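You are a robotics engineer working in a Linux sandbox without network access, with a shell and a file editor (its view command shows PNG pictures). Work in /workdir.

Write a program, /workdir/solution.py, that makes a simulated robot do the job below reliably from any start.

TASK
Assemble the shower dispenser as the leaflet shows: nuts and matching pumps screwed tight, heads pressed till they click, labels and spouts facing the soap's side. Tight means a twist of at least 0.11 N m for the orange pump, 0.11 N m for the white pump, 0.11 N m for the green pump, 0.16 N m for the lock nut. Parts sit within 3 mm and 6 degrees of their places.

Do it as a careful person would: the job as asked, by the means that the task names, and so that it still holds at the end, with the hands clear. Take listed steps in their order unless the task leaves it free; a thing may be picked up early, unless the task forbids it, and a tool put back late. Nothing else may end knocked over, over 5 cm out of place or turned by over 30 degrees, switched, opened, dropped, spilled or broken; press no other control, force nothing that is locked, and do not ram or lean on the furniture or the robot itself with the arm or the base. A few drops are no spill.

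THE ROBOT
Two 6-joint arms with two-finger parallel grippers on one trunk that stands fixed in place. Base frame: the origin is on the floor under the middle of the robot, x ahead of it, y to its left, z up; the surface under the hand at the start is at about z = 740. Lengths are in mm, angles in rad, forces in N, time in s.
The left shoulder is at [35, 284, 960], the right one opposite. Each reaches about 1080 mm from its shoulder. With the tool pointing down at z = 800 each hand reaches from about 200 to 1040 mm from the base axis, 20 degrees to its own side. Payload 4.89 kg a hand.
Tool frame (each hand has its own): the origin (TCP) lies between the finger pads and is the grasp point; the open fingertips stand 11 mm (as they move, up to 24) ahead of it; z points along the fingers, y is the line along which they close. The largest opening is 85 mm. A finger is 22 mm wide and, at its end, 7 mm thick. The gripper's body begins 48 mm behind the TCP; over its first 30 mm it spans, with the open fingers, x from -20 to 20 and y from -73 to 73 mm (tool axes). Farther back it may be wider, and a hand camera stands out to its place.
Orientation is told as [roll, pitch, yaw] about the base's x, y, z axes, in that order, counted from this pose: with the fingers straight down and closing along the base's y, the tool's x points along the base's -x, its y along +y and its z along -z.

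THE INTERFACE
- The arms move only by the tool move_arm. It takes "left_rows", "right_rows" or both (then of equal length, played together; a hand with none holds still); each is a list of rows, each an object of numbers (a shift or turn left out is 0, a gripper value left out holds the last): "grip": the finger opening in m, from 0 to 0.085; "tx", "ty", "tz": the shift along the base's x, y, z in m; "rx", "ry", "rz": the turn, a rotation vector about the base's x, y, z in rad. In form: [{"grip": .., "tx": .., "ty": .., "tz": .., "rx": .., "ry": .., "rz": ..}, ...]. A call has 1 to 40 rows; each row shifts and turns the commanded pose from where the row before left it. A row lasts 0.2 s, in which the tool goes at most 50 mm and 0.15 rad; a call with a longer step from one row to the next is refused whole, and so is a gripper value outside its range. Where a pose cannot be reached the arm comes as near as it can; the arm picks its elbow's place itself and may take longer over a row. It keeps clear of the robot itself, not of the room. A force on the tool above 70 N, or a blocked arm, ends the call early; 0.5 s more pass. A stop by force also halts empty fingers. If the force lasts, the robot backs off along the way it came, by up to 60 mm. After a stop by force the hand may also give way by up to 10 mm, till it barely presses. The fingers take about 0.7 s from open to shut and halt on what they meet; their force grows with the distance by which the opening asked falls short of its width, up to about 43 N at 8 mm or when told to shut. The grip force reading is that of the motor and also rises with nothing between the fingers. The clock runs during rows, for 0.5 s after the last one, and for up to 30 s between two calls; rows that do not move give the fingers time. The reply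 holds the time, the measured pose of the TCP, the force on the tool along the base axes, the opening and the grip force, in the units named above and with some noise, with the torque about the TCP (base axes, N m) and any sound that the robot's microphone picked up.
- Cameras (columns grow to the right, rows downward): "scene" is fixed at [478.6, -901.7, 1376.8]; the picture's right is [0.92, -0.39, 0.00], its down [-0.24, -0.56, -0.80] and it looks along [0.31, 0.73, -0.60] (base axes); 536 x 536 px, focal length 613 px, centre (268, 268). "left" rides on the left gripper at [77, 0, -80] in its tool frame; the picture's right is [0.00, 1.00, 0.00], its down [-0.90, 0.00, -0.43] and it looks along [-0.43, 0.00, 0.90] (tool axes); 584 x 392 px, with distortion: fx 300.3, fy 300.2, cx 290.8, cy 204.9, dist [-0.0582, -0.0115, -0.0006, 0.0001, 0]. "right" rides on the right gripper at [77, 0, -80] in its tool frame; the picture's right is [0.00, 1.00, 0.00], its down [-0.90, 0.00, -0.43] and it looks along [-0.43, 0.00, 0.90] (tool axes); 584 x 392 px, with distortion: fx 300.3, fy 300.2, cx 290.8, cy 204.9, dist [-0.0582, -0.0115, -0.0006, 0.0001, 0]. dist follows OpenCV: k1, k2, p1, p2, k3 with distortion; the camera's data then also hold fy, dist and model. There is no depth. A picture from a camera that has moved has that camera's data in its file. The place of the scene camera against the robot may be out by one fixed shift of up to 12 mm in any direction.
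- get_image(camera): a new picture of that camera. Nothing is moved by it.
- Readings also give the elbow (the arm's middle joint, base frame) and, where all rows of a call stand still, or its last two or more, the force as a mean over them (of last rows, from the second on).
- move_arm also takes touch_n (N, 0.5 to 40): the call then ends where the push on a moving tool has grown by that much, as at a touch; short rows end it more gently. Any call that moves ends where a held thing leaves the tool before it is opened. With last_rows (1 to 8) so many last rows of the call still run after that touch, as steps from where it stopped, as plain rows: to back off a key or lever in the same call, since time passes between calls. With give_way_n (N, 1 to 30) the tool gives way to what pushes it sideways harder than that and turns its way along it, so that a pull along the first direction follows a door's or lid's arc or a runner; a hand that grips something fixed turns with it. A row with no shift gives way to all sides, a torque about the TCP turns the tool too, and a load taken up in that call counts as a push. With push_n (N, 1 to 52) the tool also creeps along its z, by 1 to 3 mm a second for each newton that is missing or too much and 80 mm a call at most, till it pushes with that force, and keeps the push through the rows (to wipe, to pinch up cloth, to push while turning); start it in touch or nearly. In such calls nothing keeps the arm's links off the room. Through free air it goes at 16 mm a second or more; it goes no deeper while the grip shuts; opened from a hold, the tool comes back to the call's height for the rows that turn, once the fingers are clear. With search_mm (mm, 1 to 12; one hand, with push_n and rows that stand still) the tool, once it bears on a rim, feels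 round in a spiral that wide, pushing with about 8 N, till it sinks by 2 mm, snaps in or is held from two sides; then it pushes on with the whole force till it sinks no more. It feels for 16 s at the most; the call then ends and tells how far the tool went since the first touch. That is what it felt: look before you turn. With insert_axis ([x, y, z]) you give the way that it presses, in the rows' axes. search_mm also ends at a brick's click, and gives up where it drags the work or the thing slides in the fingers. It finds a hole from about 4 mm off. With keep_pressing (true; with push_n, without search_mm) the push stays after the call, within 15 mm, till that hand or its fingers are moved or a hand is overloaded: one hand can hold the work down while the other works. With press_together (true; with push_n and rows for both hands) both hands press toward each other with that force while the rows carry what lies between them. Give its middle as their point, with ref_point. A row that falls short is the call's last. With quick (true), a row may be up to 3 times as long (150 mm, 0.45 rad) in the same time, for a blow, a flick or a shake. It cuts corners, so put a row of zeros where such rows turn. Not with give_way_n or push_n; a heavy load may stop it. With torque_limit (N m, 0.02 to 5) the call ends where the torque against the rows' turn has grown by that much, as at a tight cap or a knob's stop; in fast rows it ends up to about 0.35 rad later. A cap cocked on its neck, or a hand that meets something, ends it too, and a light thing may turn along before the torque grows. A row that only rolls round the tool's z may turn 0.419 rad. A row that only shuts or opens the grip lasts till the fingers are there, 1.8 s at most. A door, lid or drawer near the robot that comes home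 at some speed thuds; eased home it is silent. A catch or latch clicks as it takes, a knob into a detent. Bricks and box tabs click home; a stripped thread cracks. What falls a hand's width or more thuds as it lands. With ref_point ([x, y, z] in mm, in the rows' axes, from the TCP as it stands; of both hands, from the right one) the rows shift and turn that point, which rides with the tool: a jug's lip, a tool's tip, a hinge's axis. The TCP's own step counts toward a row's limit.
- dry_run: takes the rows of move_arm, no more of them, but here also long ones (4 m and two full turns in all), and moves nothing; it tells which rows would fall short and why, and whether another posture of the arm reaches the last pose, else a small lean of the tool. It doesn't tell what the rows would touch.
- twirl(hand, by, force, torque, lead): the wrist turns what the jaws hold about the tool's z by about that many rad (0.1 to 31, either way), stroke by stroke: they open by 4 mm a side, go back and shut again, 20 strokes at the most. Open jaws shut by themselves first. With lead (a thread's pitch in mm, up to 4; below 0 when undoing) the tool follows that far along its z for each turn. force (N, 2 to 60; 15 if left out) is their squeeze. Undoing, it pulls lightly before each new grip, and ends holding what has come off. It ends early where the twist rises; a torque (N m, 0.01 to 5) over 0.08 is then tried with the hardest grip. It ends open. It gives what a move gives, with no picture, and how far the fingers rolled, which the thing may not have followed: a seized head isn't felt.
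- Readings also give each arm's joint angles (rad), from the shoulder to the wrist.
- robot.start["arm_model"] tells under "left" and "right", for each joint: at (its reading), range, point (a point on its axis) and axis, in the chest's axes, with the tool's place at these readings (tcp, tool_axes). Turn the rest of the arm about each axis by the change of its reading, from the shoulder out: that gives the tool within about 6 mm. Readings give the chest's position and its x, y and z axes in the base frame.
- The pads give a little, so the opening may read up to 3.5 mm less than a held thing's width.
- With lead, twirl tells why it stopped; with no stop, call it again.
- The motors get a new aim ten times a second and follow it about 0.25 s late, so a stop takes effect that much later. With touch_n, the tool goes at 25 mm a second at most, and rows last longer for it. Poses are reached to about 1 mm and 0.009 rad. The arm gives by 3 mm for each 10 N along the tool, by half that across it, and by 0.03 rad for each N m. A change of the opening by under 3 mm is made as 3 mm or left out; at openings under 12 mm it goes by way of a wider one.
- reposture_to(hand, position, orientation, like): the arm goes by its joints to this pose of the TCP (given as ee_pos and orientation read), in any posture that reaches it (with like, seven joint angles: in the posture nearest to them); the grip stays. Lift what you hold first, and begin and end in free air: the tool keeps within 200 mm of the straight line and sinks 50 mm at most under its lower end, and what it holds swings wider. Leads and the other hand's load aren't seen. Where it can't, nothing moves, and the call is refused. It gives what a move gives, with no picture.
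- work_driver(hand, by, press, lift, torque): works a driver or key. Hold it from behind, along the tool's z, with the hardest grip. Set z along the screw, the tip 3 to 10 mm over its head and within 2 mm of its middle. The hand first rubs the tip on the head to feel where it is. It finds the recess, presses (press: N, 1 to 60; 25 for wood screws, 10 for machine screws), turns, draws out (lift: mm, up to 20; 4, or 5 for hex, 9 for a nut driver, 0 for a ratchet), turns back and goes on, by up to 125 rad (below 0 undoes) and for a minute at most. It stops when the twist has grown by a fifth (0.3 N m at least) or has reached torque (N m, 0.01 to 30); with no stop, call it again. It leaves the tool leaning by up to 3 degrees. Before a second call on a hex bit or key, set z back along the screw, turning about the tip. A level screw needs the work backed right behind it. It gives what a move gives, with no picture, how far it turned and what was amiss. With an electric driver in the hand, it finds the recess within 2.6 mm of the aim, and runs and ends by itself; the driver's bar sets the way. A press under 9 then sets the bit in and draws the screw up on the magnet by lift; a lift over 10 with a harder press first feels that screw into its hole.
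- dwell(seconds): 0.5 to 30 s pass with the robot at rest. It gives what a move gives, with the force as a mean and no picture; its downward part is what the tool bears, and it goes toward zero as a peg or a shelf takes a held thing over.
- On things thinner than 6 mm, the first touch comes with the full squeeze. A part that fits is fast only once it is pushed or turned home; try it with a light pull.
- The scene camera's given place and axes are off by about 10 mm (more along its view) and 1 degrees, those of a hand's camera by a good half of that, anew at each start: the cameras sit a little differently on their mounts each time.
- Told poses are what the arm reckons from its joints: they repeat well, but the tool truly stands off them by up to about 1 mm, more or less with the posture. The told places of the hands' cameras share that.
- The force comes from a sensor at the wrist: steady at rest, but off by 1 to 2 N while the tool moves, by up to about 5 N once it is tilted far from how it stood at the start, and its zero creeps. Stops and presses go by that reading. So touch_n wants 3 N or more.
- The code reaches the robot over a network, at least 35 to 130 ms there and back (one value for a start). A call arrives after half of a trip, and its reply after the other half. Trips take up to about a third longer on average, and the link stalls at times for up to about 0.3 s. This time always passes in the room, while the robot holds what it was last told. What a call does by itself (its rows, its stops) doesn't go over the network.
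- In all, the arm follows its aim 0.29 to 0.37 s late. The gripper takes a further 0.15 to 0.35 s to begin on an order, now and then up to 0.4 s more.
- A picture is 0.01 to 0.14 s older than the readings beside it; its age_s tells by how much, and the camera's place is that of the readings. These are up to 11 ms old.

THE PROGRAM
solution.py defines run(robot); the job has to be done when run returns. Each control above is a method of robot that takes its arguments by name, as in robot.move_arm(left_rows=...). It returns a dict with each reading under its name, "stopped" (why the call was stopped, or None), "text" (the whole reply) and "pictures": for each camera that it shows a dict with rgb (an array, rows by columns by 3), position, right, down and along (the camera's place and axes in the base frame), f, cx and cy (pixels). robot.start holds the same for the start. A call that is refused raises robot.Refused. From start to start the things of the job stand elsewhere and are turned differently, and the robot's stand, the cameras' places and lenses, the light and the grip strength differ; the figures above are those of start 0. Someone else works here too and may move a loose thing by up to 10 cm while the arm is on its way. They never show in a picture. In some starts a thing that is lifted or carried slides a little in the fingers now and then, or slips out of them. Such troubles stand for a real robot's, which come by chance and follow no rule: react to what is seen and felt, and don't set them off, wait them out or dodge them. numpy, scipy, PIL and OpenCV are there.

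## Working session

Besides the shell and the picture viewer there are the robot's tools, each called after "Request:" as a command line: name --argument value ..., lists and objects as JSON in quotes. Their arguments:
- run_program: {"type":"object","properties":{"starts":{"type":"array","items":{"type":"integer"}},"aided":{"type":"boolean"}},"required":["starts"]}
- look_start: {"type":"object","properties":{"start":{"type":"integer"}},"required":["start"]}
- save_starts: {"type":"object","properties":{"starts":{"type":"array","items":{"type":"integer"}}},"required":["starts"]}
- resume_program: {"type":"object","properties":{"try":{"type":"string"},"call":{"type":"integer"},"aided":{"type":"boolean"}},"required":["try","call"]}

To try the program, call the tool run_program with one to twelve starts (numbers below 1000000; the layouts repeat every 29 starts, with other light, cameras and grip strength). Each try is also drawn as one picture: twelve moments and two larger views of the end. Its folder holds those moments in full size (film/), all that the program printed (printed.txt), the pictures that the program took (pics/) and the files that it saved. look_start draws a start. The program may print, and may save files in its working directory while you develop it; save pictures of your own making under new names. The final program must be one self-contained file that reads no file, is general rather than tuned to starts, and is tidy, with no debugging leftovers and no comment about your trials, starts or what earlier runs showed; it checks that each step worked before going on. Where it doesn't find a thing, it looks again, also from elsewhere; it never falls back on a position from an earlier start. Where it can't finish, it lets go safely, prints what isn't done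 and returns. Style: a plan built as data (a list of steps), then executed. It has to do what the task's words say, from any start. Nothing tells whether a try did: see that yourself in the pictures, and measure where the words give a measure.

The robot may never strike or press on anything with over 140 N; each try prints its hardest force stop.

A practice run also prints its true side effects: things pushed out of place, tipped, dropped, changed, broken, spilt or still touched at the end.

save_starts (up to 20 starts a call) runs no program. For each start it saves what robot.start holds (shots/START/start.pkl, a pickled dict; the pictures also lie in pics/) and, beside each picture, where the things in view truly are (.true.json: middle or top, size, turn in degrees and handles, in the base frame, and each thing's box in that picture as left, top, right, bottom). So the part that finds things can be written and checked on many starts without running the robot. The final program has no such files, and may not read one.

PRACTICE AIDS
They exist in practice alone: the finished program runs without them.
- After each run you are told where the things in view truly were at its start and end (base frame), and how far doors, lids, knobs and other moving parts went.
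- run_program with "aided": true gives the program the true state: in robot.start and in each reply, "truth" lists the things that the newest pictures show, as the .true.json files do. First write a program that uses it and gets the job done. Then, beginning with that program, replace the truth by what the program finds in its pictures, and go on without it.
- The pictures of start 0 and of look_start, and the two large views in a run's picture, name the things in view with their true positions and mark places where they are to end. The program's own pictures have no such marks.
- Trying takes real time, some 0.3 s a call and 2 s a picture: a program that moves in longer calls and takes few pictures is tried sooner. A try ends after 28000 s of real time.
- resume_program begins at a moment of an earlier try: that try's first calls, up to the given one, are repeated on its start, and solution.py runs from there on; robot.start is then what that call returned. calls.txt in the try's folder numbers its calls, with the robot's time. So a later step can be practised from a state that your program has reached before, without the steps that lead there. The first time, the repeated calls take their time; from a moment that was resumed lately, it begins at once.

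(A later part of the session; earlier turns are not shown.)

```bash
cd /workdir; cat src/k_job.py
```

```text
# ---------------------------------------------------------------- moving and looking

def note(*words):
    pass


# Poses from which a hand looks over its half of the table: x, y outward from that half's middle, z, yaw, pitch.
TOUR = ((700, 200, 1040, 0, 0), (820, 180, 1040, 0, -0.15), (720, 0, 1040, 0.8, 0), (620, 0, 1000, 0, -0.35),
        (740, 0, 1060, 0, 0.3), (700, -200, 1040, 0, 0), (800, -200, 1040, -0.3, -0.15), (720, 0, 1040, -0.8, 0),
        (780, 0, 1010, -1.7, 0), (880, -200, 1040, -2.45, 0), (900, -20, 1040, -2.45, 0), (900, 170, 1040, -2.45, 0))
HALVES = {"left": 150.0, "right": -360.0}
LABELLED = 0.65  # the evidence above which a side bears the label


class Lookout:
    """Moves the hands about and keeps track of where things are."""

    def __init__(self, robot):
        link = Link(robot)
        self.hands = [Hand(link, name) for name in HANDS]
        self.world = World([Thing(KINDS[name]) for name in INVENTORY])
        self.tours = 0

    def park(self, hand):
        goal = tool_pose(430, hand.side * 560, 1120)
        if distance(hand.pose, goal) > 20:
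            path = route(self.world, hand, goal)
            if not path:
                raise Failed("the hand has no way back")
            hand.move(path)

    def visit(self, hand, goals, opening=None, room=8.0):
        """Goes to the first of these poses to which there is a clear path. Tells if there was one."""
        for goal in goals:
            path = route(self.world, hand, goal, opening or 0.0, room)
            if path:
                self.park(self.hands[hand is self.hands[0]])
                hand.move(path, opening)
                return True
        return False

    def travel(self, hand, goal, opening=None):
        if not self.visit(hand, [goal], opening, room=-1.0):
            raise Failed("there is no clear path")

    def look_down(self, hand, point, near, opening=None):
        """A view from straight above the point, the hand turned as in the pose `near`; none if it can't get there."""
        if hand.load and hand.load.thing.kind.labelled and tilts_of(near) > 0.3:
            return []  # an open bottle stays upright
        heading = np.arctan2(near[1, 1], near[0, 1]) - np.pi / 2
        over = tool_pose(*point, heading) @ shift(x=-CAMERA[0])
        goals = [hand.arm.within_reach(shift(z=up) @ over) for up in (80, 120, 160, 200)]
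        return [hand.look()] if self.visit(hand, goals, opening) else []

    def look_at(self, hands, point, outward):
        """A view of a point on a face that looks this way; none if none of these hands gets there."""
        poses = vantages(self.world, point, outward)
        return next(([hand.look()] for hand in hands if self.visit(hand, poses)), [])

    def tour(self):
        """Views of the whole table, each time from other places. The first tour calibrates the cameras."""
        views, swing = [], np.sin(2.0 * self.tours)
        for hand in self.hands[::-1]:
            own = []
            for x, y, z, yaw, pitch in TOUR:
                pose = tool_pose(x, HALVES[hand.name] + hand.side * y + 60 * swing, z, hand.side * yaw + 0.3 * swing, pitch)
                if self.visit(hand, [hand.arm.within_reach(shift(z=up) @ pose) for up in (0, 50)], OPEN):
                    own.append(hand.look())
            if not self.tours:
                hand.mount = calibrate(own)
                for view in own:
                    view.remount(hand.mount)
            wood = table_colour(own)
            for view in own:
                view.wood = wood
            views += own
        self.tours += 1
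        return views

    def survey(self):
        """Looks over the table, and finds what is lost or no longer where it was."""
        world, views = self.world, self.tour()
        for thing in [thing for thing in world.placed() if thing.seat is None and thing.kind.name in INVENTORY]:
            others = world.bodies(thing)
            pose, share = thing.kind.fit(thing.pose, nearest(views, thing.middle, others), 2.0, others)
            note("verify", thing.kind.name, (pose - thing.pose)[:3, 3].round(1), round(share, 2))
            if share > thing.kind.clear - 0.1:
                world.place(thing, pose)
            else:
                world.lose(thing)
        lost = [thing for thing in world.things if thing.pose is None and thing.seat is None]
        self.find(lost, views)
        if any(thing.pose is None for thing in lost):
            views += self.tour()
            self.find(lost, views)
        for thing in lost:
            note("found", thing.kind.name, thing.pose is not None and (thing.pose[:3, 3].round(1), round(np.degrees(yaw_of(thing.pose)))))
            if thing.kind.labelled and thing.pose is not None:
                self.find_label(thing, views)

    def find(self, lost, views):
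        world = self.world
        finder = Finder(views, world)
        finder.find([thing for thing in lost if thing is world.rack])
        if world.rack.pose is None:
            return
        if not world.table:
            finder.find(world.named("bar"))
            world.wall, world.side = finder.bounds()
            world.things += [Thing(KINDS["bar rest"], shift(*bar.pose[:2, 3], TABLE) @ turn(z=yaw_of(bar.pose)))
                             for bar in world.named("bar") if bar.pose is not None]
        finder.find(lost, [(step.part, world.rack.pose @ step.seat) for step in PLAN])
        world.table = world.table or [thing.pose[:2, 3] for thing in world.placed()]

    def find_label(self, bottle, views):
        """Turns the bottle's frame so that its label is toward -y."""
        bodies = self.world.bodies(bottle)
        evidence = label_evidence(bottle, views, bodies)
        for side in np.flatnonzero(np.isnan(evidence)):
            if np.isnan(evidence).sum() > 1 and not (evidence > LABELLED).any():
                face = bottle.pose @ turn(z=side * np.pi / 2)
                views = views + self.look_at(self.hands[::-1], carry(face, (0, -25, 50)), -face[:3, 1])
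                evidence = label_evidence(bottle, views, bodies)
        note("label", bottle.kind.name, evidence.round(2))
        bottle.pose = bottle.pose @ turn(z=np.nan_to_num(evidence, nan=LABELLED).argmax() * np.pi / 2)

    def measure(self, thing, views, reach=4.0):
        """Fits the thing to these close views. It must be there in the newest one that would show it."""
        kind, others = thing.kind, self.world.bodies(thing)
        views = [view for view in views if in_sight(view, trace(view, kind.shape, thing.pose)[0], others).sum() > 30]
        if views:
            pose = kind.fit(thing.pose, views, reach, others)[0]
            share = kind.fit(pose, views[-1:], 0.5, others)[1]
            note("measure", kind.name, len(views), (pose - thing.pose)[:3, 3].round(2), rotation_between(thing.pose, pose).round(3), round(share, 2))
            if share < kind.clear - 0.25:
                raise Failed(f"the {kind.name} is not where it was")
            self.world.place(thing, pose)


# ---------------------------------------------------------------- taking things and setting them down

class Handler(Lookout):
    """Takes things from the table and puts them back."""

    pull = 0  # how far the rack is about to be drawn toward the robot

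    def close_in(self, thing, hand, grasp):
        """Shuts the fingers on the thing. Returns the tool's pose that was meant."""
        views = self.look_down(hand, thing.top, thing.pose @ grasp.pose, grasp.wide)
        self.travel(hand, thing.pose @ grasp.pose @ shift(z=-STANDOFF), grasp.wide)
        self.measure(thing if thing.seat is None else self.world.rack, views + [hand.look()])
        goal = thing.pose @ grasp.pose
        hand.move(line(hand.aim, goal @ shift(z=-STANDOFF / 2)))
        if hand.feel(goal, 8) and distance(hand.pose, goal) > 2.5:
            hand.snags.append(hand.pose)
            raise Failed(f"the fingers met something on their way round the {thing.kind.name}")
        hand.grip(grasp.width - 10)
        note("gripped", thing.kind.name, hand.opening, hand.force, (inverse(goal) @ hand.pose)[:3, 3].round(2))
        if hand.opening < grasp.width - 5:
            self.world.lose(thing)
        if abs(hand.opening - grasp.width + 1) > 4:
            raise Failed(f"the fingers missed the {thing.kind.name}")
        return goal

    def take(self, thing, way):
        hand, grasp = way.hand, way.grasp
        note("take", thing.kind.name, hand.name, "tilts", tilts_of(thing.pose @ grasp.pose).round(2), tilts_of(way.goal @ grasp.pose).round(2), "width", grasp.width, "to", way.goal[:3, 3].round())
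        off = inverse(self.close_in(thing, hand, grasp)) @ hand.pose
        hold = inverse(grasp.pose @ shift(x=off[0, 3], z=off[2, 3]) @ turn(y=off[0, 2]))
        hand.load = Load(thing, grasp, hold, hand.look())
        rise = RISE if thing.seat is None else thing.kind.entry
        self.world.lose(thing)
        hand.move([hand.arm.within_reach(pose) for pose in line(hand.aim, shift(z=rise) @ hand.aim, 8)], rest=0)

    def withdraw(self, hand, opening):
        """Opens the fingers and draws them straight back."""
        hand.load = None
        hand.grip(opening)
        hand.move([hand.arm.within_reach(pose) for pose in line(hand.aim, hand.aim @ shift(z=-STANDOFF), 15)])

    def set_down(self, hand, pose):
        load = hand.load
        self.travel(hand, hand.arm.within_reach(shift(z=RISE) @ pose @ inverse(load.hold)))
        hand.look()
        hand.move(line(hand.aim, shift(z=RISE - 5) @ pose @ inverse(load.hold)))
        sag = max((pose @ inverse(load.hold) - pose @ inverse(load.first_hold))[2, 3], 0)
        hand.feel(shift(z=-3 - sag) @ pose @ inverse(load.hold), 4, 3)
        load.thing.pose = pose
        self.withdraw(hand, load.grasp.loose)

    def clear(self, things, depth=0):
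        """Sets these things aside."""
        if things is None or depth > 2:
            raise Failed("there is no room for the hand")
        for thing in things:
            self.set_aside(thing, self.free(thing, depth + 1))

    def free(self, thing, depth=0):
        """The costs of taking the thing, once what hinders that has been set aside."""
        def costs(world):
            return taking_costs(world, self.hands, thing)

        self.clear(hinderers(self.world, thing, thing.middle, costs), depth)
        return costs(self.world)

    def way_aside(self, thing, taking, onward=None):
        way = stopover(self.world.changed(more=self.foreseen(self.pull)), self.hands, thing, taking, onward)
        if way is None:
            raise Failed(f"there is no place to set the {thing.kind.name} down")
        return way

    def set_aside(self, thing, taking, onward=None):
        way = self.way_aside(thing, taking, onward)
        self.take(thing, way)
        self.set_down(way.hand, way.goal)

    def put_back(self, hand):
        """Sets what the hand holds down where it lay, or, if that has been tried, on a free spot."""
        load = hand.load
        pose, load.origin = load.origin, None
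        if pose is None:
            held = [[other is hand and grasp is load.grasp for grasp in load.thing.kind.grasps] for other in self.hands]
            pose = self.way_aside(load.thing, np.where(held, 0, np.inf)).goal
        self.set_down(hand, pose)

    def foreseen(self, pull):
        """The rack along its way if it is drawn this far, and then the plan's parts as they will stand."""
        rack = self.world.rack
        way = line(rack.pose, shift(x=-pull) @ rack.pose)
        return ([Thing(rack.kind, pose, shift()) for pose in way]
                + [Thing(KINDS[step.part], way[-1] @ step.seat, step.seat) for step in PLAN if step.action != "draw"])

    def fetch(self, name, seat):
        """Takes a part of this name so that it can be seated, by way of a stopover if need be."""
        world, hands = self.world, self.hands
        for _ in range(4):
            askew = world.at(name, seat)
            parts = [askew] if askew else [thing for thing in world.loose() if thing.kind.name == name]
            if not parts or world.rack.pose is None:
                raise Failed(f"no {name} or no rack is in sight")
            goal = world.rack.pose @ seat

            def seating(world):
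                return seating_costs(world, hands, parts[0], goal)

            self.clear(hinderers(world, parts[0], goal[:3, 3], seating))
            onward = seating(world.changed(without=parts))
            takings = {thing: taking_costs(world, hands, thing) for thing in parts}
            thing = min(parts, key=lambda part: ((takings[part] + onward).min(), takings[part].min()))
            taking = self.free(thing)
            way = cheapest(hands, thing, taking + seating_costs(world, hands, thing, goal), alike(thing.kind, goal))
            if way:
                self.take(thing, way)
                return way
            self.set_aside(thing, taking, onward.min(0))
        raise Failed(f"the {name} can't be taken to its seat")

    def empty_hands(self):
        """Puts back what the hands hold, and draws them out from between the things."""
        for hand in self.hands:
            if hand.load:
                self.put_back(hand)
            elif hand.pose[2, 3] < TABLE + TALLEST + FAR:
                self.withdraw(hand, hand.opening + 8)


# ---------------------------------------------------------------- the plan

@dataclass(eq=False)
class Step:
    action: str  # a method of Job
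    part: str
    seat: np.ndarray  # the part's pose in the rack's frame when the step is done
    lead: float = 0.0  # of its thread
    torque: float = 0.0
    play: float = 4.0  # how far to the side the part may show; all but the soap are guided by their seats

    def __str__(self):
        return f"{self.action} the {self.part} at x = {self.seat[0, 3]:.0f} mm of the rack"


POCKETS = tuple(zip(COLOURS, (-PITCH, 0.0, PITCH)))
PLAN = (*(Step("lay", colour + " bottle", shift(x, 0, FLOOR)) for colour, x in POCKETS),
        Step("lay", "bar", shift(0, 0, FLOOR + SHOULDER)),
        Step("draw", "white bottle", shift(0, 0, FLOOR)),
        *(Step("screw", "nut", shift(x, 0, NUT_SEAT), lead=1.0, torque=0.22) for x in (-POST, POST)),
        *(Step("screw", colour + " pump", shift(x, 0, PUMP_SEAT), lead=3.6, torque=0.16) for colour, x in POCKETS),
        *(Step("press", "head", shift(x, 0, HEAD_SEAT)) for _, x in POCKETS),
        Step("lay", "dish", shift(0, TRAY, FLOOR)),
        Step("lay", "soap", shift(0, TRAY, SOAP_SEAT), play=2.2))
ATTEMPTS = 8
MOST_PULL = 98  # how far the rack may be drawn toward the robot
SLACK = 5  # how far the hand goes before the rack follows


class Job(Handler):
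    """Carries out the plan's steps."""

    def make_room(self):
        """Sets aside what lies in the rack's way, and what the growing dispenser would hem in."""
        world, hands = self.world, self.hands
        if world.rack.pose is None:
            raise Failed("the rack is not in sight")
        foreseen = self.foreseen(self.pull)
        for thing in world.loose():
            last = max(number for number, part in enumerate(foreseen) if part.kind is thing.kind)
            bare = world.changed(without=world.loose(), more=[thing])
            swept = self.pull and World(foreseen).gaps(carry_spheres(thing.pose, thing.kind.shape.spheres))[0] < 6
            hemmed = not possible(taking_costs(bare.changed(more=foreseen[:last]), hands, thing))
            if swept or hemmed and possible(taking_costs(bare, hands, thing)):
                self.set_aside(thing, self.free(thing))

    def buildable(self, pull):
        """Whether a hand gets to every open seat if the rack is drawn this far."""
        world = self.world
        built = world.changed(without=[thing for thing in world.things if thing.kind.grasps or thing is world.rack])
        for part in self.foreseen(pull):
            if part.kind.grasps and not world.at(part.kind.name, part.seat):
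                if not possible(seating_costs(built, self.hands, part, part.pose)):
                    return False
            built.things.append(part)
        return True

    def draw(self, step):
        """If some seats are out of reach, draws the rack toward the robot by a part that stands in it."""
        world = self.world
        self.pull = next((pull for pull in range(0, MOST_PULL, 7) if self.buildable(pull - 7)), 0)
        note("pull", self.pull)
        if self.pull:
            self.make_room()
            thing = world.at(step.part, step.seat)
            way = cheapest(self.hands, thing, grasp_costs(world, self.hands, thing, [thing.pose], 0, 0.3, 0.6), [thing.pose])
            if way is None:
                raise Failed("the rack can't be drawn nearer")
            start = self.close_in(thing, way.hand, way.grasp)
            way.hand.move(line(start, shift(x=-self.pull - SLACK) @ start, 4))
            world.place(world.rack, shift(x=-self.pull) @ world.rack.pose)
            self.pull = 0
            self.withdraw(way.hand, way.grasp.loose)
            self.measure(world.rack, [way.hand.look()])
            self.make_room()

    def bring(self, step):
        """Holds the step's part over its seat; one that slid on the way is taken anew. Returns way and views."""
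        kind = KINDS[step.part]
        for regrips in range(3, -1, -1):
            way = self.fetch(step.part, step.seat)
            hand, load = way.hand, way.hand.load
            views = self.look_down(hand, way.goal[:3, 3] + UP * 10, way.goal @ inverse(load.hold))
            if not (load.slid and regrips):
                self.travel(hand, hand.arm.within_reach(shift(z=kind.perch + kind.entry) @ way.goal @ inverse(load.hold)))
                views.append(hand.look())
            if not (load.slid and regrips):
                return way, views
            self.put_back(hand)

    def insert(self, step):
        """Sets the step's part on its seat, or on its thread or stem. Returns the way; the fingers still hold it."""
        world, kind = self.world, KINDS[step.part]
        way, views = self.bring(step)
        hand, load, seat = way.hand, way.hand.load, inverse(world.rack.pose) @ way.goal
        self.measure(world.rack, views, 2.0)
        home = world.rack.pose @ seat
        if kind.mate:
            home, share = fit_edges(kind.mate, home, views, (1, 1, 0, 0, 0, 0))
            note("mate", (home - world.rack.pose @ seat)[:3, 3].round(2), round(share, 2))
        goal, before = home @ inverse(load.hold), np.inf
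        above = shift(z=kind.perch + kind.entry) @ goal
        hand.move(line(hand.aim, above, 10))
        while True:
            hand.feel(shift(z=goal[2, 3] - 3 - hand.aim[2, 3]) @ hand.aim, 4, 3)
            note("lowered", (hand.pose - goal)[:3, 3].round(2))
            height = hand.pose[2, 3] - goal[2, 3]
            if height < kind.perch + max(kind.drop, 3):
                world.mount(load.thing, shift(z=np.clip(height, 0, kind.perch)) @ inverse(world.rack.pose) @ home)
                hand.load = None
                return way
            if height > before - 2:
                hand.move(line(hand.aim, shift(z=above[2, 3] - hand.aim[2, 3]) @ hand.aim, 10))
                raise Failed(f"the {step.part} does not go in")
            before = height
            hand.search(8, 3)

    def hold_upright(self, step):
        """Gets the step's part onto its thread or stem, and the fingers round it from straight above."""
        world = self.world
        if not world.at(step.part, step.seat):
            way = self.insert(step)
            if tilts_of(way.hand.pose) < 0.03:
                return way
            self.withdraw(way.hand, way.grasp.loose)
        thing = world.at(step.part, step.seat)
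        way = upright_way(world, self.hands, thing)
        if way is None:
            raise Failed(f"the {step.part} can't be gripped from above")
        world.mount(thing, inverse(world.rack.pose) @ way.goal)
        self.close_in(thing, way.hand, way.grasp)
        way.hand.feel(shift(z=-9) @ way.hand.aim, 4, 2)
        return way

    def inspect(self, step, way):
        """Lets go of the step's part and checks, also from the front, that it sits on its seat."""
        world, hand, kind = self.world, way.hand, KINDS[step.part]
        thing, rack = world.at(step.part, step.seat), world.rack
        self.withdraw(hand, way.grasp.loose)
        front = carry(rack.pose @ step.seat, (0, kind.shape.low[1] - 3, kind.shape.high[2]))
        views = [hand.look()] + self.look_at([hand], front, -rack.pose[:3, 1])
        self.measure(rack, views, 2.0)
        spread, others = (1.5, 1.5, 2.5, 0.01, 0.01, max(0.05, 2 * kind.swivel) * (kind.turns < 3)), world.bodies(thing)
        home = shift(z=step.seat[2, 3] - thing.seat[2, 3]) @ thing.pose
        pose, share = max((fit_edges(kind.shape, shift(z=up) @ home, views, spread, others) for up in {0, kind.perch}),
                          key=lambda fit: fit[1])
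        world.mount(thing, inverse(rack.pose) @ shift(*pose[:3, 3]) @ turn(z=yaw_of(pose)))
        note("inspect", step.part, len(views), (thing.seat - step.seat)[:3, 3].round(2), rotation_between(home, pose).round(3), round(share, 2))
        if share < kind.clear - 0.3:
            world.lose(thing)
            raise Failed(f"the {step.part} is not on its seat")
        if kind.labelled and label_evidence(thing, views, others)[0] < LABELLED / 2:
            self.find_label(thing, views)
            world.mount(thing, inverse(rack.pose) @ thing.pose)
        x, y, z = (thing.seat - step.seat)[:3, 3]
        askew = wrap(kind.turns * yaw_of(thing.seat)) / kind.turns if kind.turns < 3 else 0
        if np.hypot(x, y) > step.play or abs(z) > 3.3 or abs(askew) > 0.085:
            raise Failed(f"the {step.part} does not sit right")

    def lay(self, step):
        self.inspect(step, self.insert(step))

    def screw(self, step):
        way = self.hold_upright(step)
        hand, home = way.hand, (self.world.rack.pose @ step.seat @ way.grasp.pose)[2, 3]
        for _ in range(6):
            left = (hand.pose[2, 3] - home) / step.lead * 2 * np.pi
            stopped = hand.twirl(float(np.clip(left + 2, 6, 31)), step.torque, step.lead * bool(left > -2))
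            note("twirled", round(hand.pose[2, 3] - home, 2))
            if stopped:
                break
        self.inspect(step, way)
        if "torque" not in str(stopped):
            raise Failed(f"the {step.part} is not screwed tight")

    def press(self, step):
        way = self.hold_upright(step)
        hand, askew = way.hand, yaw_of(self.world.at(step.part, step.seat).seat)
        if abs(askew) > 0.03:
            hand.roll(askew, 0.05)
        above = shift(z=20) @ hand.pose
        if not hand.click():
            self.withdraw(hand, way.grasp.loose)
            hand.grip(0)
            hand.move(line(hand.aim, above, 10))
            hand.feel(shift(z=-20) @ above, 4, 2)
            hand.click()
        self.inspect(step, way)

    def attempt(self, action, *arguments):
        """Does this, and after a mishap looks round and does it again."""
        for number in range(ATTEMPTS):
            try:
                if number:
                    self.empty_hands()
                    self.survey()
                return action(*arguments)
            except Failed as failure:
                print(f"Mishap: {failure}")
        raise Failed("too many mishaps")

    def leave(self):
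        """Lets go of everything and takes the hands out of the way."""
        for action in (self.empty_hands, *(partial(self.park, hand) for hand in self.hands)):
            try:
                action()
            except Failed as failure:
                print(f"Mishap: {failure}")


def run(robot):
    job, steps = Job(robot), list(PLAN)
    try:
        job.survey()
        job.attempt(job.make_room)
        while steps:
            job.attempt(getattr(job, steps[0].action), steps[0])
            steps.pop(0)
    except Failed as failure:
        print(f"Giving up ({failure}). Not done: {'; '.join(map(str, steps))}")
    job.leave()
```

```bash
cd /workdir; cat src/g_world.py src/g_z_find.py
```

```text
# ---------------------------------------------------------------- the things of the job

@dataclass(eq=False)
class Grasp:
    pose: np.ndarray  # of the tool in the thing's frame
    width: float
    cost: float
    seats: bool  # it is firm and exact enough for seating the thing

    @property
    def wide(self):
        return min(self.width + 14, OPEN)

    @property
    def loose(self):
        return min(self.width + 8, OPEN)


def grasps(height, width, yaws, depths, tilts=range(-45, 46, 15), sides=(0,), frame=shift(), cost=0.0):
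    """Ways to close on a thing at this height, the fingertips reaching past it by one of the depths.

    Those with a cost of their own only serve to shift the thing on the table.
    """
    return [Grasp(frame @ shift(z=height) @ turn(z=np.radians(yaw)) @ shift(x=side) @ turn(y=np.radians(tilt)) @ DOWN
                  @ shift(z=depth - fingertip(width)), width, cost + 0.05 * rank + 0.01 * abs(side), not cost)
            for yaw in yaws for tilt in tilts for side in sides for rank, depth in enumerate(depths)]


@dataclass(eq=False)
class Kind:
    name: str
    shape: Shape
    grasps: list = ()
    rests: tuple = (shift(),)  # how it lies on the table, and how else after a fall
    turns: int = 1  # how many turns about z leave it alike
    labelled: bool = False  # only a label tells its four sides apart
    clear: float = 0.7  # the share of its edges that shows in most light
    swivel: float = 0.005  # how far it may turn about the tool's axis between the fingers
    entry: float = 0.0  # from how far above its seat it is lowered
    drop: float = 0.0  # how far above its seat it may be let go
    lean: float = 1.4  # how far the tool may lean when it sets it there
    perch: float = 0.0  # how far above its seat it stands till it is screwed or pressed home
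    mate: Shape = None  # what it goes onto, in the seat's frame

    def fit(self, pose, views, reach, others):
        """The pose up to about `reach` from this one that fits the views best, and how well. What stands, stays level."""
        shape = self.shape
        if any(abs(pose[2] - (shift(z=TABLE) @ rest)[2]).max() < 1e-4 and rest[2, 2] == 1 for rest in self.rests):
            return fit_edges(shape, pose, views, (reach, reach, 0, 0, 0, reach / shape.radii[2]), others)
        turns = reach / shape.radii * (1, 1, self.turns < 6)
        return fit_edges(shape, pose, views, (*[0.9 * reach] * 3, *turns), others, pose @ shift(*shape.middle))

    def righted(self, pose):
        """A pose that looks much like this one and suits the grasps: top up, and a round thing not rolled."""
        pose = pose @ self.shape.flip if pose[2, 2] < -0.5 else pose
        if self.turns < 6:
            return pose
        x, y, z = pose[:3, 2]
        return shift(*pose[:3, 3]) @ turn(z=np.arctan2(y, x)) @ turn(y=np.arctan2(np.hypot(x, y), z))


COLOURS = ("orange", "white", "green")
LYING = turn(y=np.pi / 2)
QUARTERS = range(0, 360, 90)
FINE_TILTS = range(-40, 41, 8)
ACROSS = [side * tilt for tilt in range(45, 136, 15) for side in (1, -1)]
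PUMP_GRASPS = (grasps(0, 2 * COLLAR, (0, 180), (10, 7), range(-150, 151, 15))
               + grasps(0, 2 * COLLAR, (-15, 15, 165, 195), (6,), ACROSS, cost=1)
               + grasps(11, 17.8, (90, 270), (3,), range(-16, 17, 8), frame=inverse(LYING), cost=3)
               + grasps(-23, 10, (0, 180), (7,), ACROSS, cost=1.5))
BOTTLE_GRASPS = (grasps(90, 47.4, QUARTERS, (14, 9))
                 + [grasp for height in (25, 50, 75) for grasp in grasps(height, 47.4, QUARTERS, (5, -12), ACROSS, cost=1)]
                 + grasps(113, 22, range(0, 360, 45), (7,), range(-120, 121, 15), cost=3))
BAR_GRASPS = (grasps(2.5, 39.6, (0, 180), (4, 1), range(-30, 31, 10))
              + grasps(2.5, 39.6, (0, 180), (4, 1), (-10, 0, 10), (-125, -100, -70, -35, 35, 70, 100, 125), cost=1))
NUT_GRASPS = (grasps(7, 23.5, range(0, 360, 20), (4.5, 3, 1.5), range(-30, 31, 15))
              + grasps(10, 23.5, (0, 180), (0,), (-45, 45), cost=1) + grasps(7, 23.5, (0, 180), (5,), ACROSS, cost=2))
KINDS = {kind.name: kind for kind in (
    Kind("rack", RACK),
    Kind("holder", HOLDER, turns=2, clear=0.58),
    Kind("bar rest", BAR_REST, turns=2),
    *(Kind(colour + " bottle", bottle_shape(colour), BOTTLE_GRASPS, (shift(), shift(z=23.6) @ LYING),
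           labelled=True, entry=75) for colour in COLOURS),
    Kind("bar", BAR, BAR_GRASPS, (shift(z=11.5), shift()), turns=2, entry=42, drop=2.5),
    Kind("nut", NUT, NUT_GRASPS, (shift(), shift(z=11.7) @ LYING),
         turns=6, clear=0.8, entry=25, lean=0.02, perch=6, mate=STUD),
    *(Kind(colour + " pump", pump_shape(colour), PUMP_GRASPS, (shift(z=COLLAR) @ LYING,),
           turns=24, entry=72, perch=15.5, mate=NECK) for colour in COLOURS),
    Kind("head", HEAD, grasps(15, 23.8, [side * yaw for yaw in range(62, 119, 14) for side in (1, -1)], (8,)),
         swivel=0.08, entry=20, lean=0.02, perch=5.9, mate=STEM),
    Kind("dish", DISH, grasps(13, 74.2, (90, 270), (4.5, 3), FINE_TILTS, (0, -8, 8)) + grasps(11, 53.6, (0, 180), (5,)),
         turns=2, clear=0.62, entry=25, drop=1.5),
    Kind("soap", SOAP, grasps(15, 60.8, (90, 270), (4,), FINE_TILTS, (0, -6, 6)) + grasps(15, 39.2, (0, 180), (4,)),
         turns=2, entry=30, drop=5))}
INVENTORY = ("rack", "bar", "orange bottle", "green bottle", "white bottle", "dish", "soap", "holder",
             "head", "head", "head", "orange pump", "green pump", "nut", "nut", "white pump")
TALLEST, STANDS = 190.0, 275.0  # the heights of the finished dispenser and of the stands behind it
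COUNTER = np.array([-390.0, -60.0, 205.0])  # the corner of a counter, from the stands, the side table and the table top


@dataclass(eq=False)
class Thing:
    kind: Kind
    pose: np.ndarray = None  # None while it is in a hand or lost
    seat: np.ndarray = None  # its pose in the rack's frame, once it is mounted
    last: np.ndarray = None  # its pose when it was lost

    @property
    def middle(self):
        return carry(self.pose, self.kind.shape.middle)

    @property
    def top(self):
        return np.r_[self.middle[:2], carry(self.pose, self.kind.shape.points)[:, 2].max()]


@dataclass(eq=False)
class World:
    """What is known to lie on the table."""
    things: list
    table: list = ()  # points (x, y) that are known to be on the table
    wall: tuple = ((0.0,), (2000.0,))  # for some y, the x at which the stands at the back begin
    side: float = -np.inf  # the y at which the side table begins

    @property
    def rack(self):
        return self.named("rack")[0]

    def wall_at(self, y):
        return np.interp(y, *self.wall)

    def named(self, name):
        return [thing for thing in self.things if thing.kind.name == name]

    def placed(self, *skip):
        return [thing for thing in self.things if thing.pose is not None and thing not in skip]

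    def loose(self):
        """The parts that lie on the table."""
        return [thing for thing in self.placed() if thing.kind.grasps and thing.seat is None]

    def bodies(self, *skip):
        return [(thing.kind.shape, thing.pose) for thing in self.placed(*skip)]

    def changed(self, without=(), more=()):
        """A world like this one in which to try something out."""
        return replace(self, things=[thing for thing in self.things if thing not in without] + list(more))

    def place(self, thing, pose):
        """Notes where the thing is. What is mounted goes with the rack."""
        thing.pose = pose
        for part in self.things if thing is self.rack else ():
            if part.seat is not None:
                part.pose = None if pose is None else pose @ part.seat

    def lose(self, thing):
        thing.last, thing.seat = thing.pose, None
        self.place(thing, None)

    def mount(self, thing, seat):
        thing.pose, thing.seat = self.rack.pose @ seat, seat

    def at(self, name, seat):
        """The thing of this name that is mounted at this seat or stands over it, or None."""
        return next((thing for thing in self.named(name)
                     if thing.seat is not None and abs(thing.seat - seat)[:2, 3].max() < 10), None)

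    def gaps(self, spheres, *skip):
        """For each set of spheres, the least distance from the things, the stands and the counter."""
        height = spheres[..., 2] - spheres[..., 3] - TABLE
        recess = np.clip(0.15 * (spheres[..., 2] - TABLE), 0, 35)
        gaps = np.maximum(self.wall_at(spheres[..., 1]) + recess - spheres[..., 0] - spheres[..., 3], height - STANDS + 18)
        corner = COUNTER + (min(self.wall[1]), self.side, TABLE)
        gaps = np.minimum(gaps, (spheres[..., :3] - corner).max(-1) - spheres[..., 3])
        low = height < TALLEST + FAR
        near = spheres[low]
        gaps[low] = np.min([gaps[low]] + [shape.gaps(pose, near) for shape, pose in self.bodies(*skip)], 0)
        return gaps.min(-1).clip(max=FAR)


def heights(spheres):
    """For each set of spheres, the least distance from the table."""
    return (spheres[..., 2] - spheres[..., 3]).min(-1) - TABLE


# ---------------------------------------------------------------- finding things

CELL = 2.5
WORK_AREA = ((540, 1220), (-800, 560))
HUES = {"orange", "green", "pink", "teal"}  # colours that nothing in the background has
FALL = 220.0  # how far to the side a falling thing gets


def ramp(values, low, high):
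    return np.clip((values - low) / (high - low), 0, 1)


def plane(area, height=0.0, cell=CELL):
    x, y = np.meshgrid(*(np.arange(low, high + cell / 2, cell) for low, high in area), indexing="ij")
    return np.stack([x, y, np.full_like(x, TABLE + height)], -1)


def table_colour(views):
    """The table's colour as it would show if no channel were overexposed."""
    points = plane(((700, 950), (-500, 300)), cell=5)
    pixels = 1 + np.vstack([view.smooth[at][view.free[at]] for view in views for at in [view.index(view.project(points))]])
    wooden = pixels[pixels[:, 0] > 1.25 * pixels[:, 2]]
    sound = wooden[wooden[:, 0] <= max(250, np.percentile(wooden[:, 0], 10))]
    return np.median(sound / sound[:, 1:2], 0) * np.median(wooden[:, 1])


def tints(pixels, wood):
    """How well these pixels match each named colour, judged against the colour of the table."""
    light = np.log((pixels + 8) / (wood + 8))
    red, blue = light[..., 0] - light[..., 1] + 0.19, light[..., 2] - light[..., 1] - 0.27
    level, pale = light.mean(-1), ramp(blue, -0.19, -0.1)
    tinted = pale * ramp(-pixels.min(-1), -245, -232)
    pink, teal = tinted * ramp(red + 0.7 * blue, 0.04, 0.1), tinted * ramp(-red, 0.05, 0.13)
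    grey = pale * (1 - pink) * (1 - teal)
    return {"orange": ramp(red, 0.29, 0.41), "green": (1 - pale) * ramp(-red, 0.05, 0.17), "pink": pink, "teal": teal,
            "steel": grey, "white": grey * ramp(level, -0.5, -0.15), "black": pale * ramp(-level, 0.2, 0.55)}


def creases(view):
    """Where the brightness changes sharply."""
    light = np.log(view.smooth.mean(2) + 20)
    return ramp(np.hypot(*np.gradient(light)), 0.01, 0.06)


def nearest(views, point, bodies):
    """The few views that show the point largest."""
    views = [view for view in views if in_sight(view, np.array([point]), bodies)[0]]
    return sorted(views, key=lambda view: np.linalg.norm(view.eye - point))[:4]


class Finder:
    """Finds things on the table in a set of views. What is known already is masked out."""

    def __init__(self, views, world):
        self.views, self.world = views, world
        self.maps = [{name: (255 * values).astype(np.uint8)
                      for name, values in {**tints(view.smooth, view.wood), "creased": creases(view)}.items()}
                     for view in views]
        self.unexplained = [view.free.copy() for view in views]
        for thing in world.placed():
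            self.mask(thing)

    def mask(self, thing):
        for view, unexplained in zip(self.views, self.unexplained):
            unexplained &= ~view.cover([solid for solid in thing.kind.shape.solids if not solid.blends], thing.pose)

    def votes(self, height, colours):
        """For each cell of a level plane, the share of the views in which it has each of these colours."""
        points = plane(WORK_AREA, height).astype(np.float32)
        total, count = np.zeros((len(colours), *points.shape[:2]), np.float32), 0.02
        for view, maps, unexplained in zip(self.views, self.maps, self.unexplained):
            at = view.index(view.project(points, view.pose.astype(np.float32)))
            weight = unexplained[at] * (300 / np.linalg.norm(points - view.eye, axis=-1)) ** 3
            total += [weight * np.max([maps[name][at] for name in colour.split()], 0) / 255 for colour in colours]
            count = count + weight
        return dict(zip(colours, (total / count).astype(np.float32)))

    def guesses(self, kind, rest, number):
        """The poses at which the colours best match a thing that lies so, and how well."""
        solids = [solid for solid in kind.shape.solids if solid.colour]
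        parts = set()
        for solid in solids:
            heights = carry(rest, solid.points)[:, 2]
            levels = (heights.min() + 5, heights.max() - 4) if np.ptp(heights) > 40 else (heights.mean(),)
            parts |= {(3 * round(level / 3), solid.colour) for level in levels}
        votes = {height: self.votes(height, [c for h, c in parts if h == height]) for height in dict(parts)}
        radius = CELL * (np.linalg.norm(carry(rest, kind.shape.points)[:, :2], axis=1).max() // CELL + 5)
        span = 2 * np.pi / (1 if abs(rest[2, 2]) < 0.9 else 4 if kind.labelled else kind.turns)
        yaws = np.linspace(0, span, int(span * radius / 8) + 1, endpoint=False)
        scores = 1
        for height, colour in parts:
            layers = []
            for yaw in yaws:
                local = carry(inverse(shift(z=TABLE) @ turn(z=yaw) @ rest), plane([(-radius, radius)] * 2, height))
                gaps = np.array([solid.gap(local) for solid in solids])
                gap = gaps[[solid.colour == colour for solid in solids]].min(0)
                inside, around = gap < 1, (gaps.min(0) > 3) & (gap < 11)
                kernel = inside / max(inside.sum(), 1) - around / max(around.sum(), 1)
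                layers.append(cv2.filter2D(votes[height][colour], -1, kernel.astype(np.float32)))
            scores = scores * (np.array(layers).clip(0) + 0.01) ** (1 / len(parts))
        points = plane(WORK_AREA)
        scores *= (points[..., 0] < self.world.wall_at(points[..., 1]) - 18) & (points[..., 1] > self.world.side)
        found = []
        for _ in range(number):
            turned, *cell = np.unravel_index(scores.argmax(), scores.shape)
            place = points[tuple(cell)]
            found.append((scores.max(), shift(*place) @ turn(z=yaws[turned]) @ rest))
            alike = abs((yaws - yaws[turned] + span / 2) % span - span / 2) < 0.4 + 4 / radius
            scores[alike[:, None, None] & (np.linalg.norm(points - place, axis=-1) < 15)] = 0
        return found

    def evidence(self, colours, points):
        """For each point and view, from -100 to 100: how much the pixel there speaks for a thing of these colours."""
        top = plane(WORK_AREA, cell=4)
        top = top[(top[..., 0] < self.world.wall_at(top[..., 1])) & (top[..., 1] > self.world.side)]
        layers = []
        for view, maps, unexplained in zip(self.views, self.maps, self.unexplained):
            bare = np.zeros(view.free.shape, np.uint8)
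            bare[view.index(view.project(top))] = 1
            bare = unexplained & (cv2.morphologyEx(bare, cv2.MORPH_CLOSE, np.ones((9, 9), np.uint8)) > 0)
            alike, telling = (np.max([maps[colour] for colour in some], 0) / 255 for some in (colours, colours & HUES or colours))
            worth = np.where(bare, 2 * alike - 1, view.free * (telling - 0.3) * (1 if colours & HUES else 0.1))
            worth = (100 * cv2.GaussianBlur(worth, (0, 0), 1.5)).astype(np.int8)
            layers.append(worth[view.index(view.project(points, view.pose.astype(np.float32)))])
        return np.stack(layers, -1)

    def tumbles(self, shape, near):
        """Poses of any kind round this point in which a thing best covers the pixels of its colours."""
        random, cell = np.random.default_rng(0), 3.0
        area = [(middle - FALL, middle + FALL) for middle in near[:2]]
        points = np.stack([plane(area, height, cell) for height in np.arange(-3, 160, cell)], 2).astype(np.float32)
        evidence = self.evidence(shape.colours, points)
        depth = np.where(points[..., 0] > self.world.wall_at(points[..., 1]), 50, 3)  # the stands are not solid
        evidence[self.world.gaps(np.pad(points[..., None, :], [(0, 0)] * 4 + [(0, 1)])) < -depth] = -100
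        evidence[:, :, 0] = -100
        skin, normals = shape.skin(200, random)
        eyes = np.array([view.eye for view in self.views])

        def cover(places, turns):
            turns = turns.transpose(0, 2, 1)
            cells = ((skin @ turns + places[:, None] - points[0, 0, 0]) / cell).round().astype(int)
            facing = abs(normals @ turns @ unit(eyes - places[:, None]).transpose(0, 2, 1))
            return (evidence[tuple(cells.clip(0, np.array(depth.shape) - 1).T)].swapaxes(0, 1) * facing).mean((1, 2)) / 50

        odds = evidence.mean(-1).clip(0.01).ravel() ** 3
        places = points.reshape(-1, 3)[random.choice(len(odds), 2000, p=odds / odds.sum())]
        turns = Rotation.random(len(places), random).as_matrix()
        scores = cover(places, turns)
        places, turns, scores = (values[np.argsort(-scores)[:200]] for values in (places, turns, scores))
        for size in np.geomspace(30, 1, 250):
            steps = size * random.normal(size=(len(places), 6)) * (random.random((len(places), 6)) < 0.4)
            tried = (places + np.einsum("nij,nj->ni", turns, steps[:, :3]),
                     turns @ Rotation.from_rotvec(steps[:, 3:] / shape.radii).as_matrix())
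            new = cover(*tried)
            better = new > scores
            places[better], turns[better], scores[better] = tried[0][better], tried[1][better], new[better]
        found = []
        for number in np.argsort(-scores):
            pose = shift(*places[number]) @ turn(*Rotation.from_matrix(turns[number]).as_rotvec()) @ shift(*-shape.middle)
            if all(shape.gaps(other, carry_spheres(pose, shape.spheres)[0]).max() > 8 for other in found):
                found.append(pose)
        return found[:14]

    def fit(self, kind, pose, reach):
        bodies = self.world.bodies()
        return kind.fit(pose, nearest(self.views, carry(pose, kind.shape.middle), bodies), reach, bodies)

    def match(self, kind, rests):
        """The best pose for a thing of this kind that rests on the table, and the share of its edges that were found."""
        guesses = sorted((guess for rest in rests for guess in self.guesses(kind, rest, 6)), key=lambda g: -g[0])
        best, result = 0.0, (None, 0.0)
        for score, pose in guesses:
            if score > max(0.1, 0.6 * guesses[0][0]) and result[1] < 0.88:
                pose, share = self.fit(kind, pose, 5.0)
                note("  guess", kind.name, pose[:3, 3].round(), round(score, 2), round(share, 2))
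                if share + score / 2 > best:
                    best, result = share + score / 2, (pose, share)
        return result

    def rematch(self, thing, seats):
        """The same for a thing that was lost: it may be where it was, in one of these seats, or have fallen any way."""
        kind = thing.kind
        fits = [self.match(kind, kind.rests), self.fit(kind, thing.last, 2.0)]
        if kind.grasps and max(share for _, share in fits) < 0.88:
            def refined(guess):
                return self.fit(kind, self.fit(kind, kind.righted(guess), 5.0)[0], 2.0)

            pose, _ = best = max(map(refined, [*seats, *self.tumbles(kind.shape, thing.last[:3, 3])]), key=lambda fit: fit[1])
            pose, share = max(best, refined(pose @ kind.shape.flip), key=lambda fit: fit[1])
            note("  tumble", kind.name, pose[:3, 3].round(), pose[:3, 2].round(2), round(share, 2), [round(s, 2) for _, s in fits])
            if share > kind.clear:
                fits.append((kind.righted(pose), share - 0.05))
        return max(fits, key=lambda fit: fit[1])

    def find(self, things, seats=()):
        """Gives these things the poses at which they show, the clearest first. `seats` are pairs of name and pose."""
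        for doubt in (0.0, 0.15):
            for thing in [thing for thing in things if thing.pose is None]:
                kind = thing.kind
                if thing.last is None:
                    pose, share = self.match(kind, kind.rests if doubt else kind.rests[:1])
                else:
                    pose, share = self.rematch(thing, [seat for name, seat in seats if name == kind.name])
                if share > kind.clear - doubt:
                    self.world.place(thing, pose)
                    self.mask(thing)

    def bounds(self):
        """Where the pale stands at the back begin, for each y, and where the pale side table begins."""
        grey = (self.votes(0, ["steel"])["steel"] > 0.4).astype(np.uint8)
        grey = cv2.morphologyEx(grey, cv2.MORPH_CLOSE, np.ones((3, 3), np.uint8))
        wide, deep = (cv2.morphologyEx(grey, cv2.MORPH_OPEN, np.ones(size, np.uint8)) > 0 for size in ((9, 61), (91, 9)))
        x, y, _ = np.moveaxis(plane(WORK_AREA), -1, 0)
        rack = self.world.rack.pose[:3, 3]
        side = y[deep & (x < rack[0]) & (y < rack[1] - 200)].max(initial=-np.inf)
        front = np.where(wide & (x > rack[0] + 90) & (y > side + 20), x, np.inf).min(0)
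        stands = np.isfinite(front)
        front = np.interp(y[0], y[0, stands], front[stands]) if stands.any() else x[-1]
        return (y[0], ndimage.minimum_filter1d(front, 33)), side


def label_evidence(thing, views, bodies):
    """For each side of a bottle, how much darker its middle is than its upper rim; nan where no view shows it."""
    spots = np.array([(x, -24.3, z) for z in (92, 70, 60, 50, 40, 30) for x in (-13, -10, 10, 13)])
    evidence = np.full(4, np.nan)
    for side in range(4):
        pose = thing.pose @ turn(z=side * np.pi / 2)
        points, differences = carry(pose, spots), []
        for view in views:
            seen = in_sight(view, points, bodies)
            if unit(view.eye - points[0]) @ -pose[:3, 1] > 0.25 and seen[:4].sum() > 1 and seen[4:].sum() > 7:
                light = np.log(view.smooth[view.index(view.project(points))].max(1) + 15)
                differences.append(np.median(light[:4][seen[:4]]) - np.median(light[4:][seen[4:]]))
        if differences:
            evidence[side] = np.median(differences)
    return evidence
```

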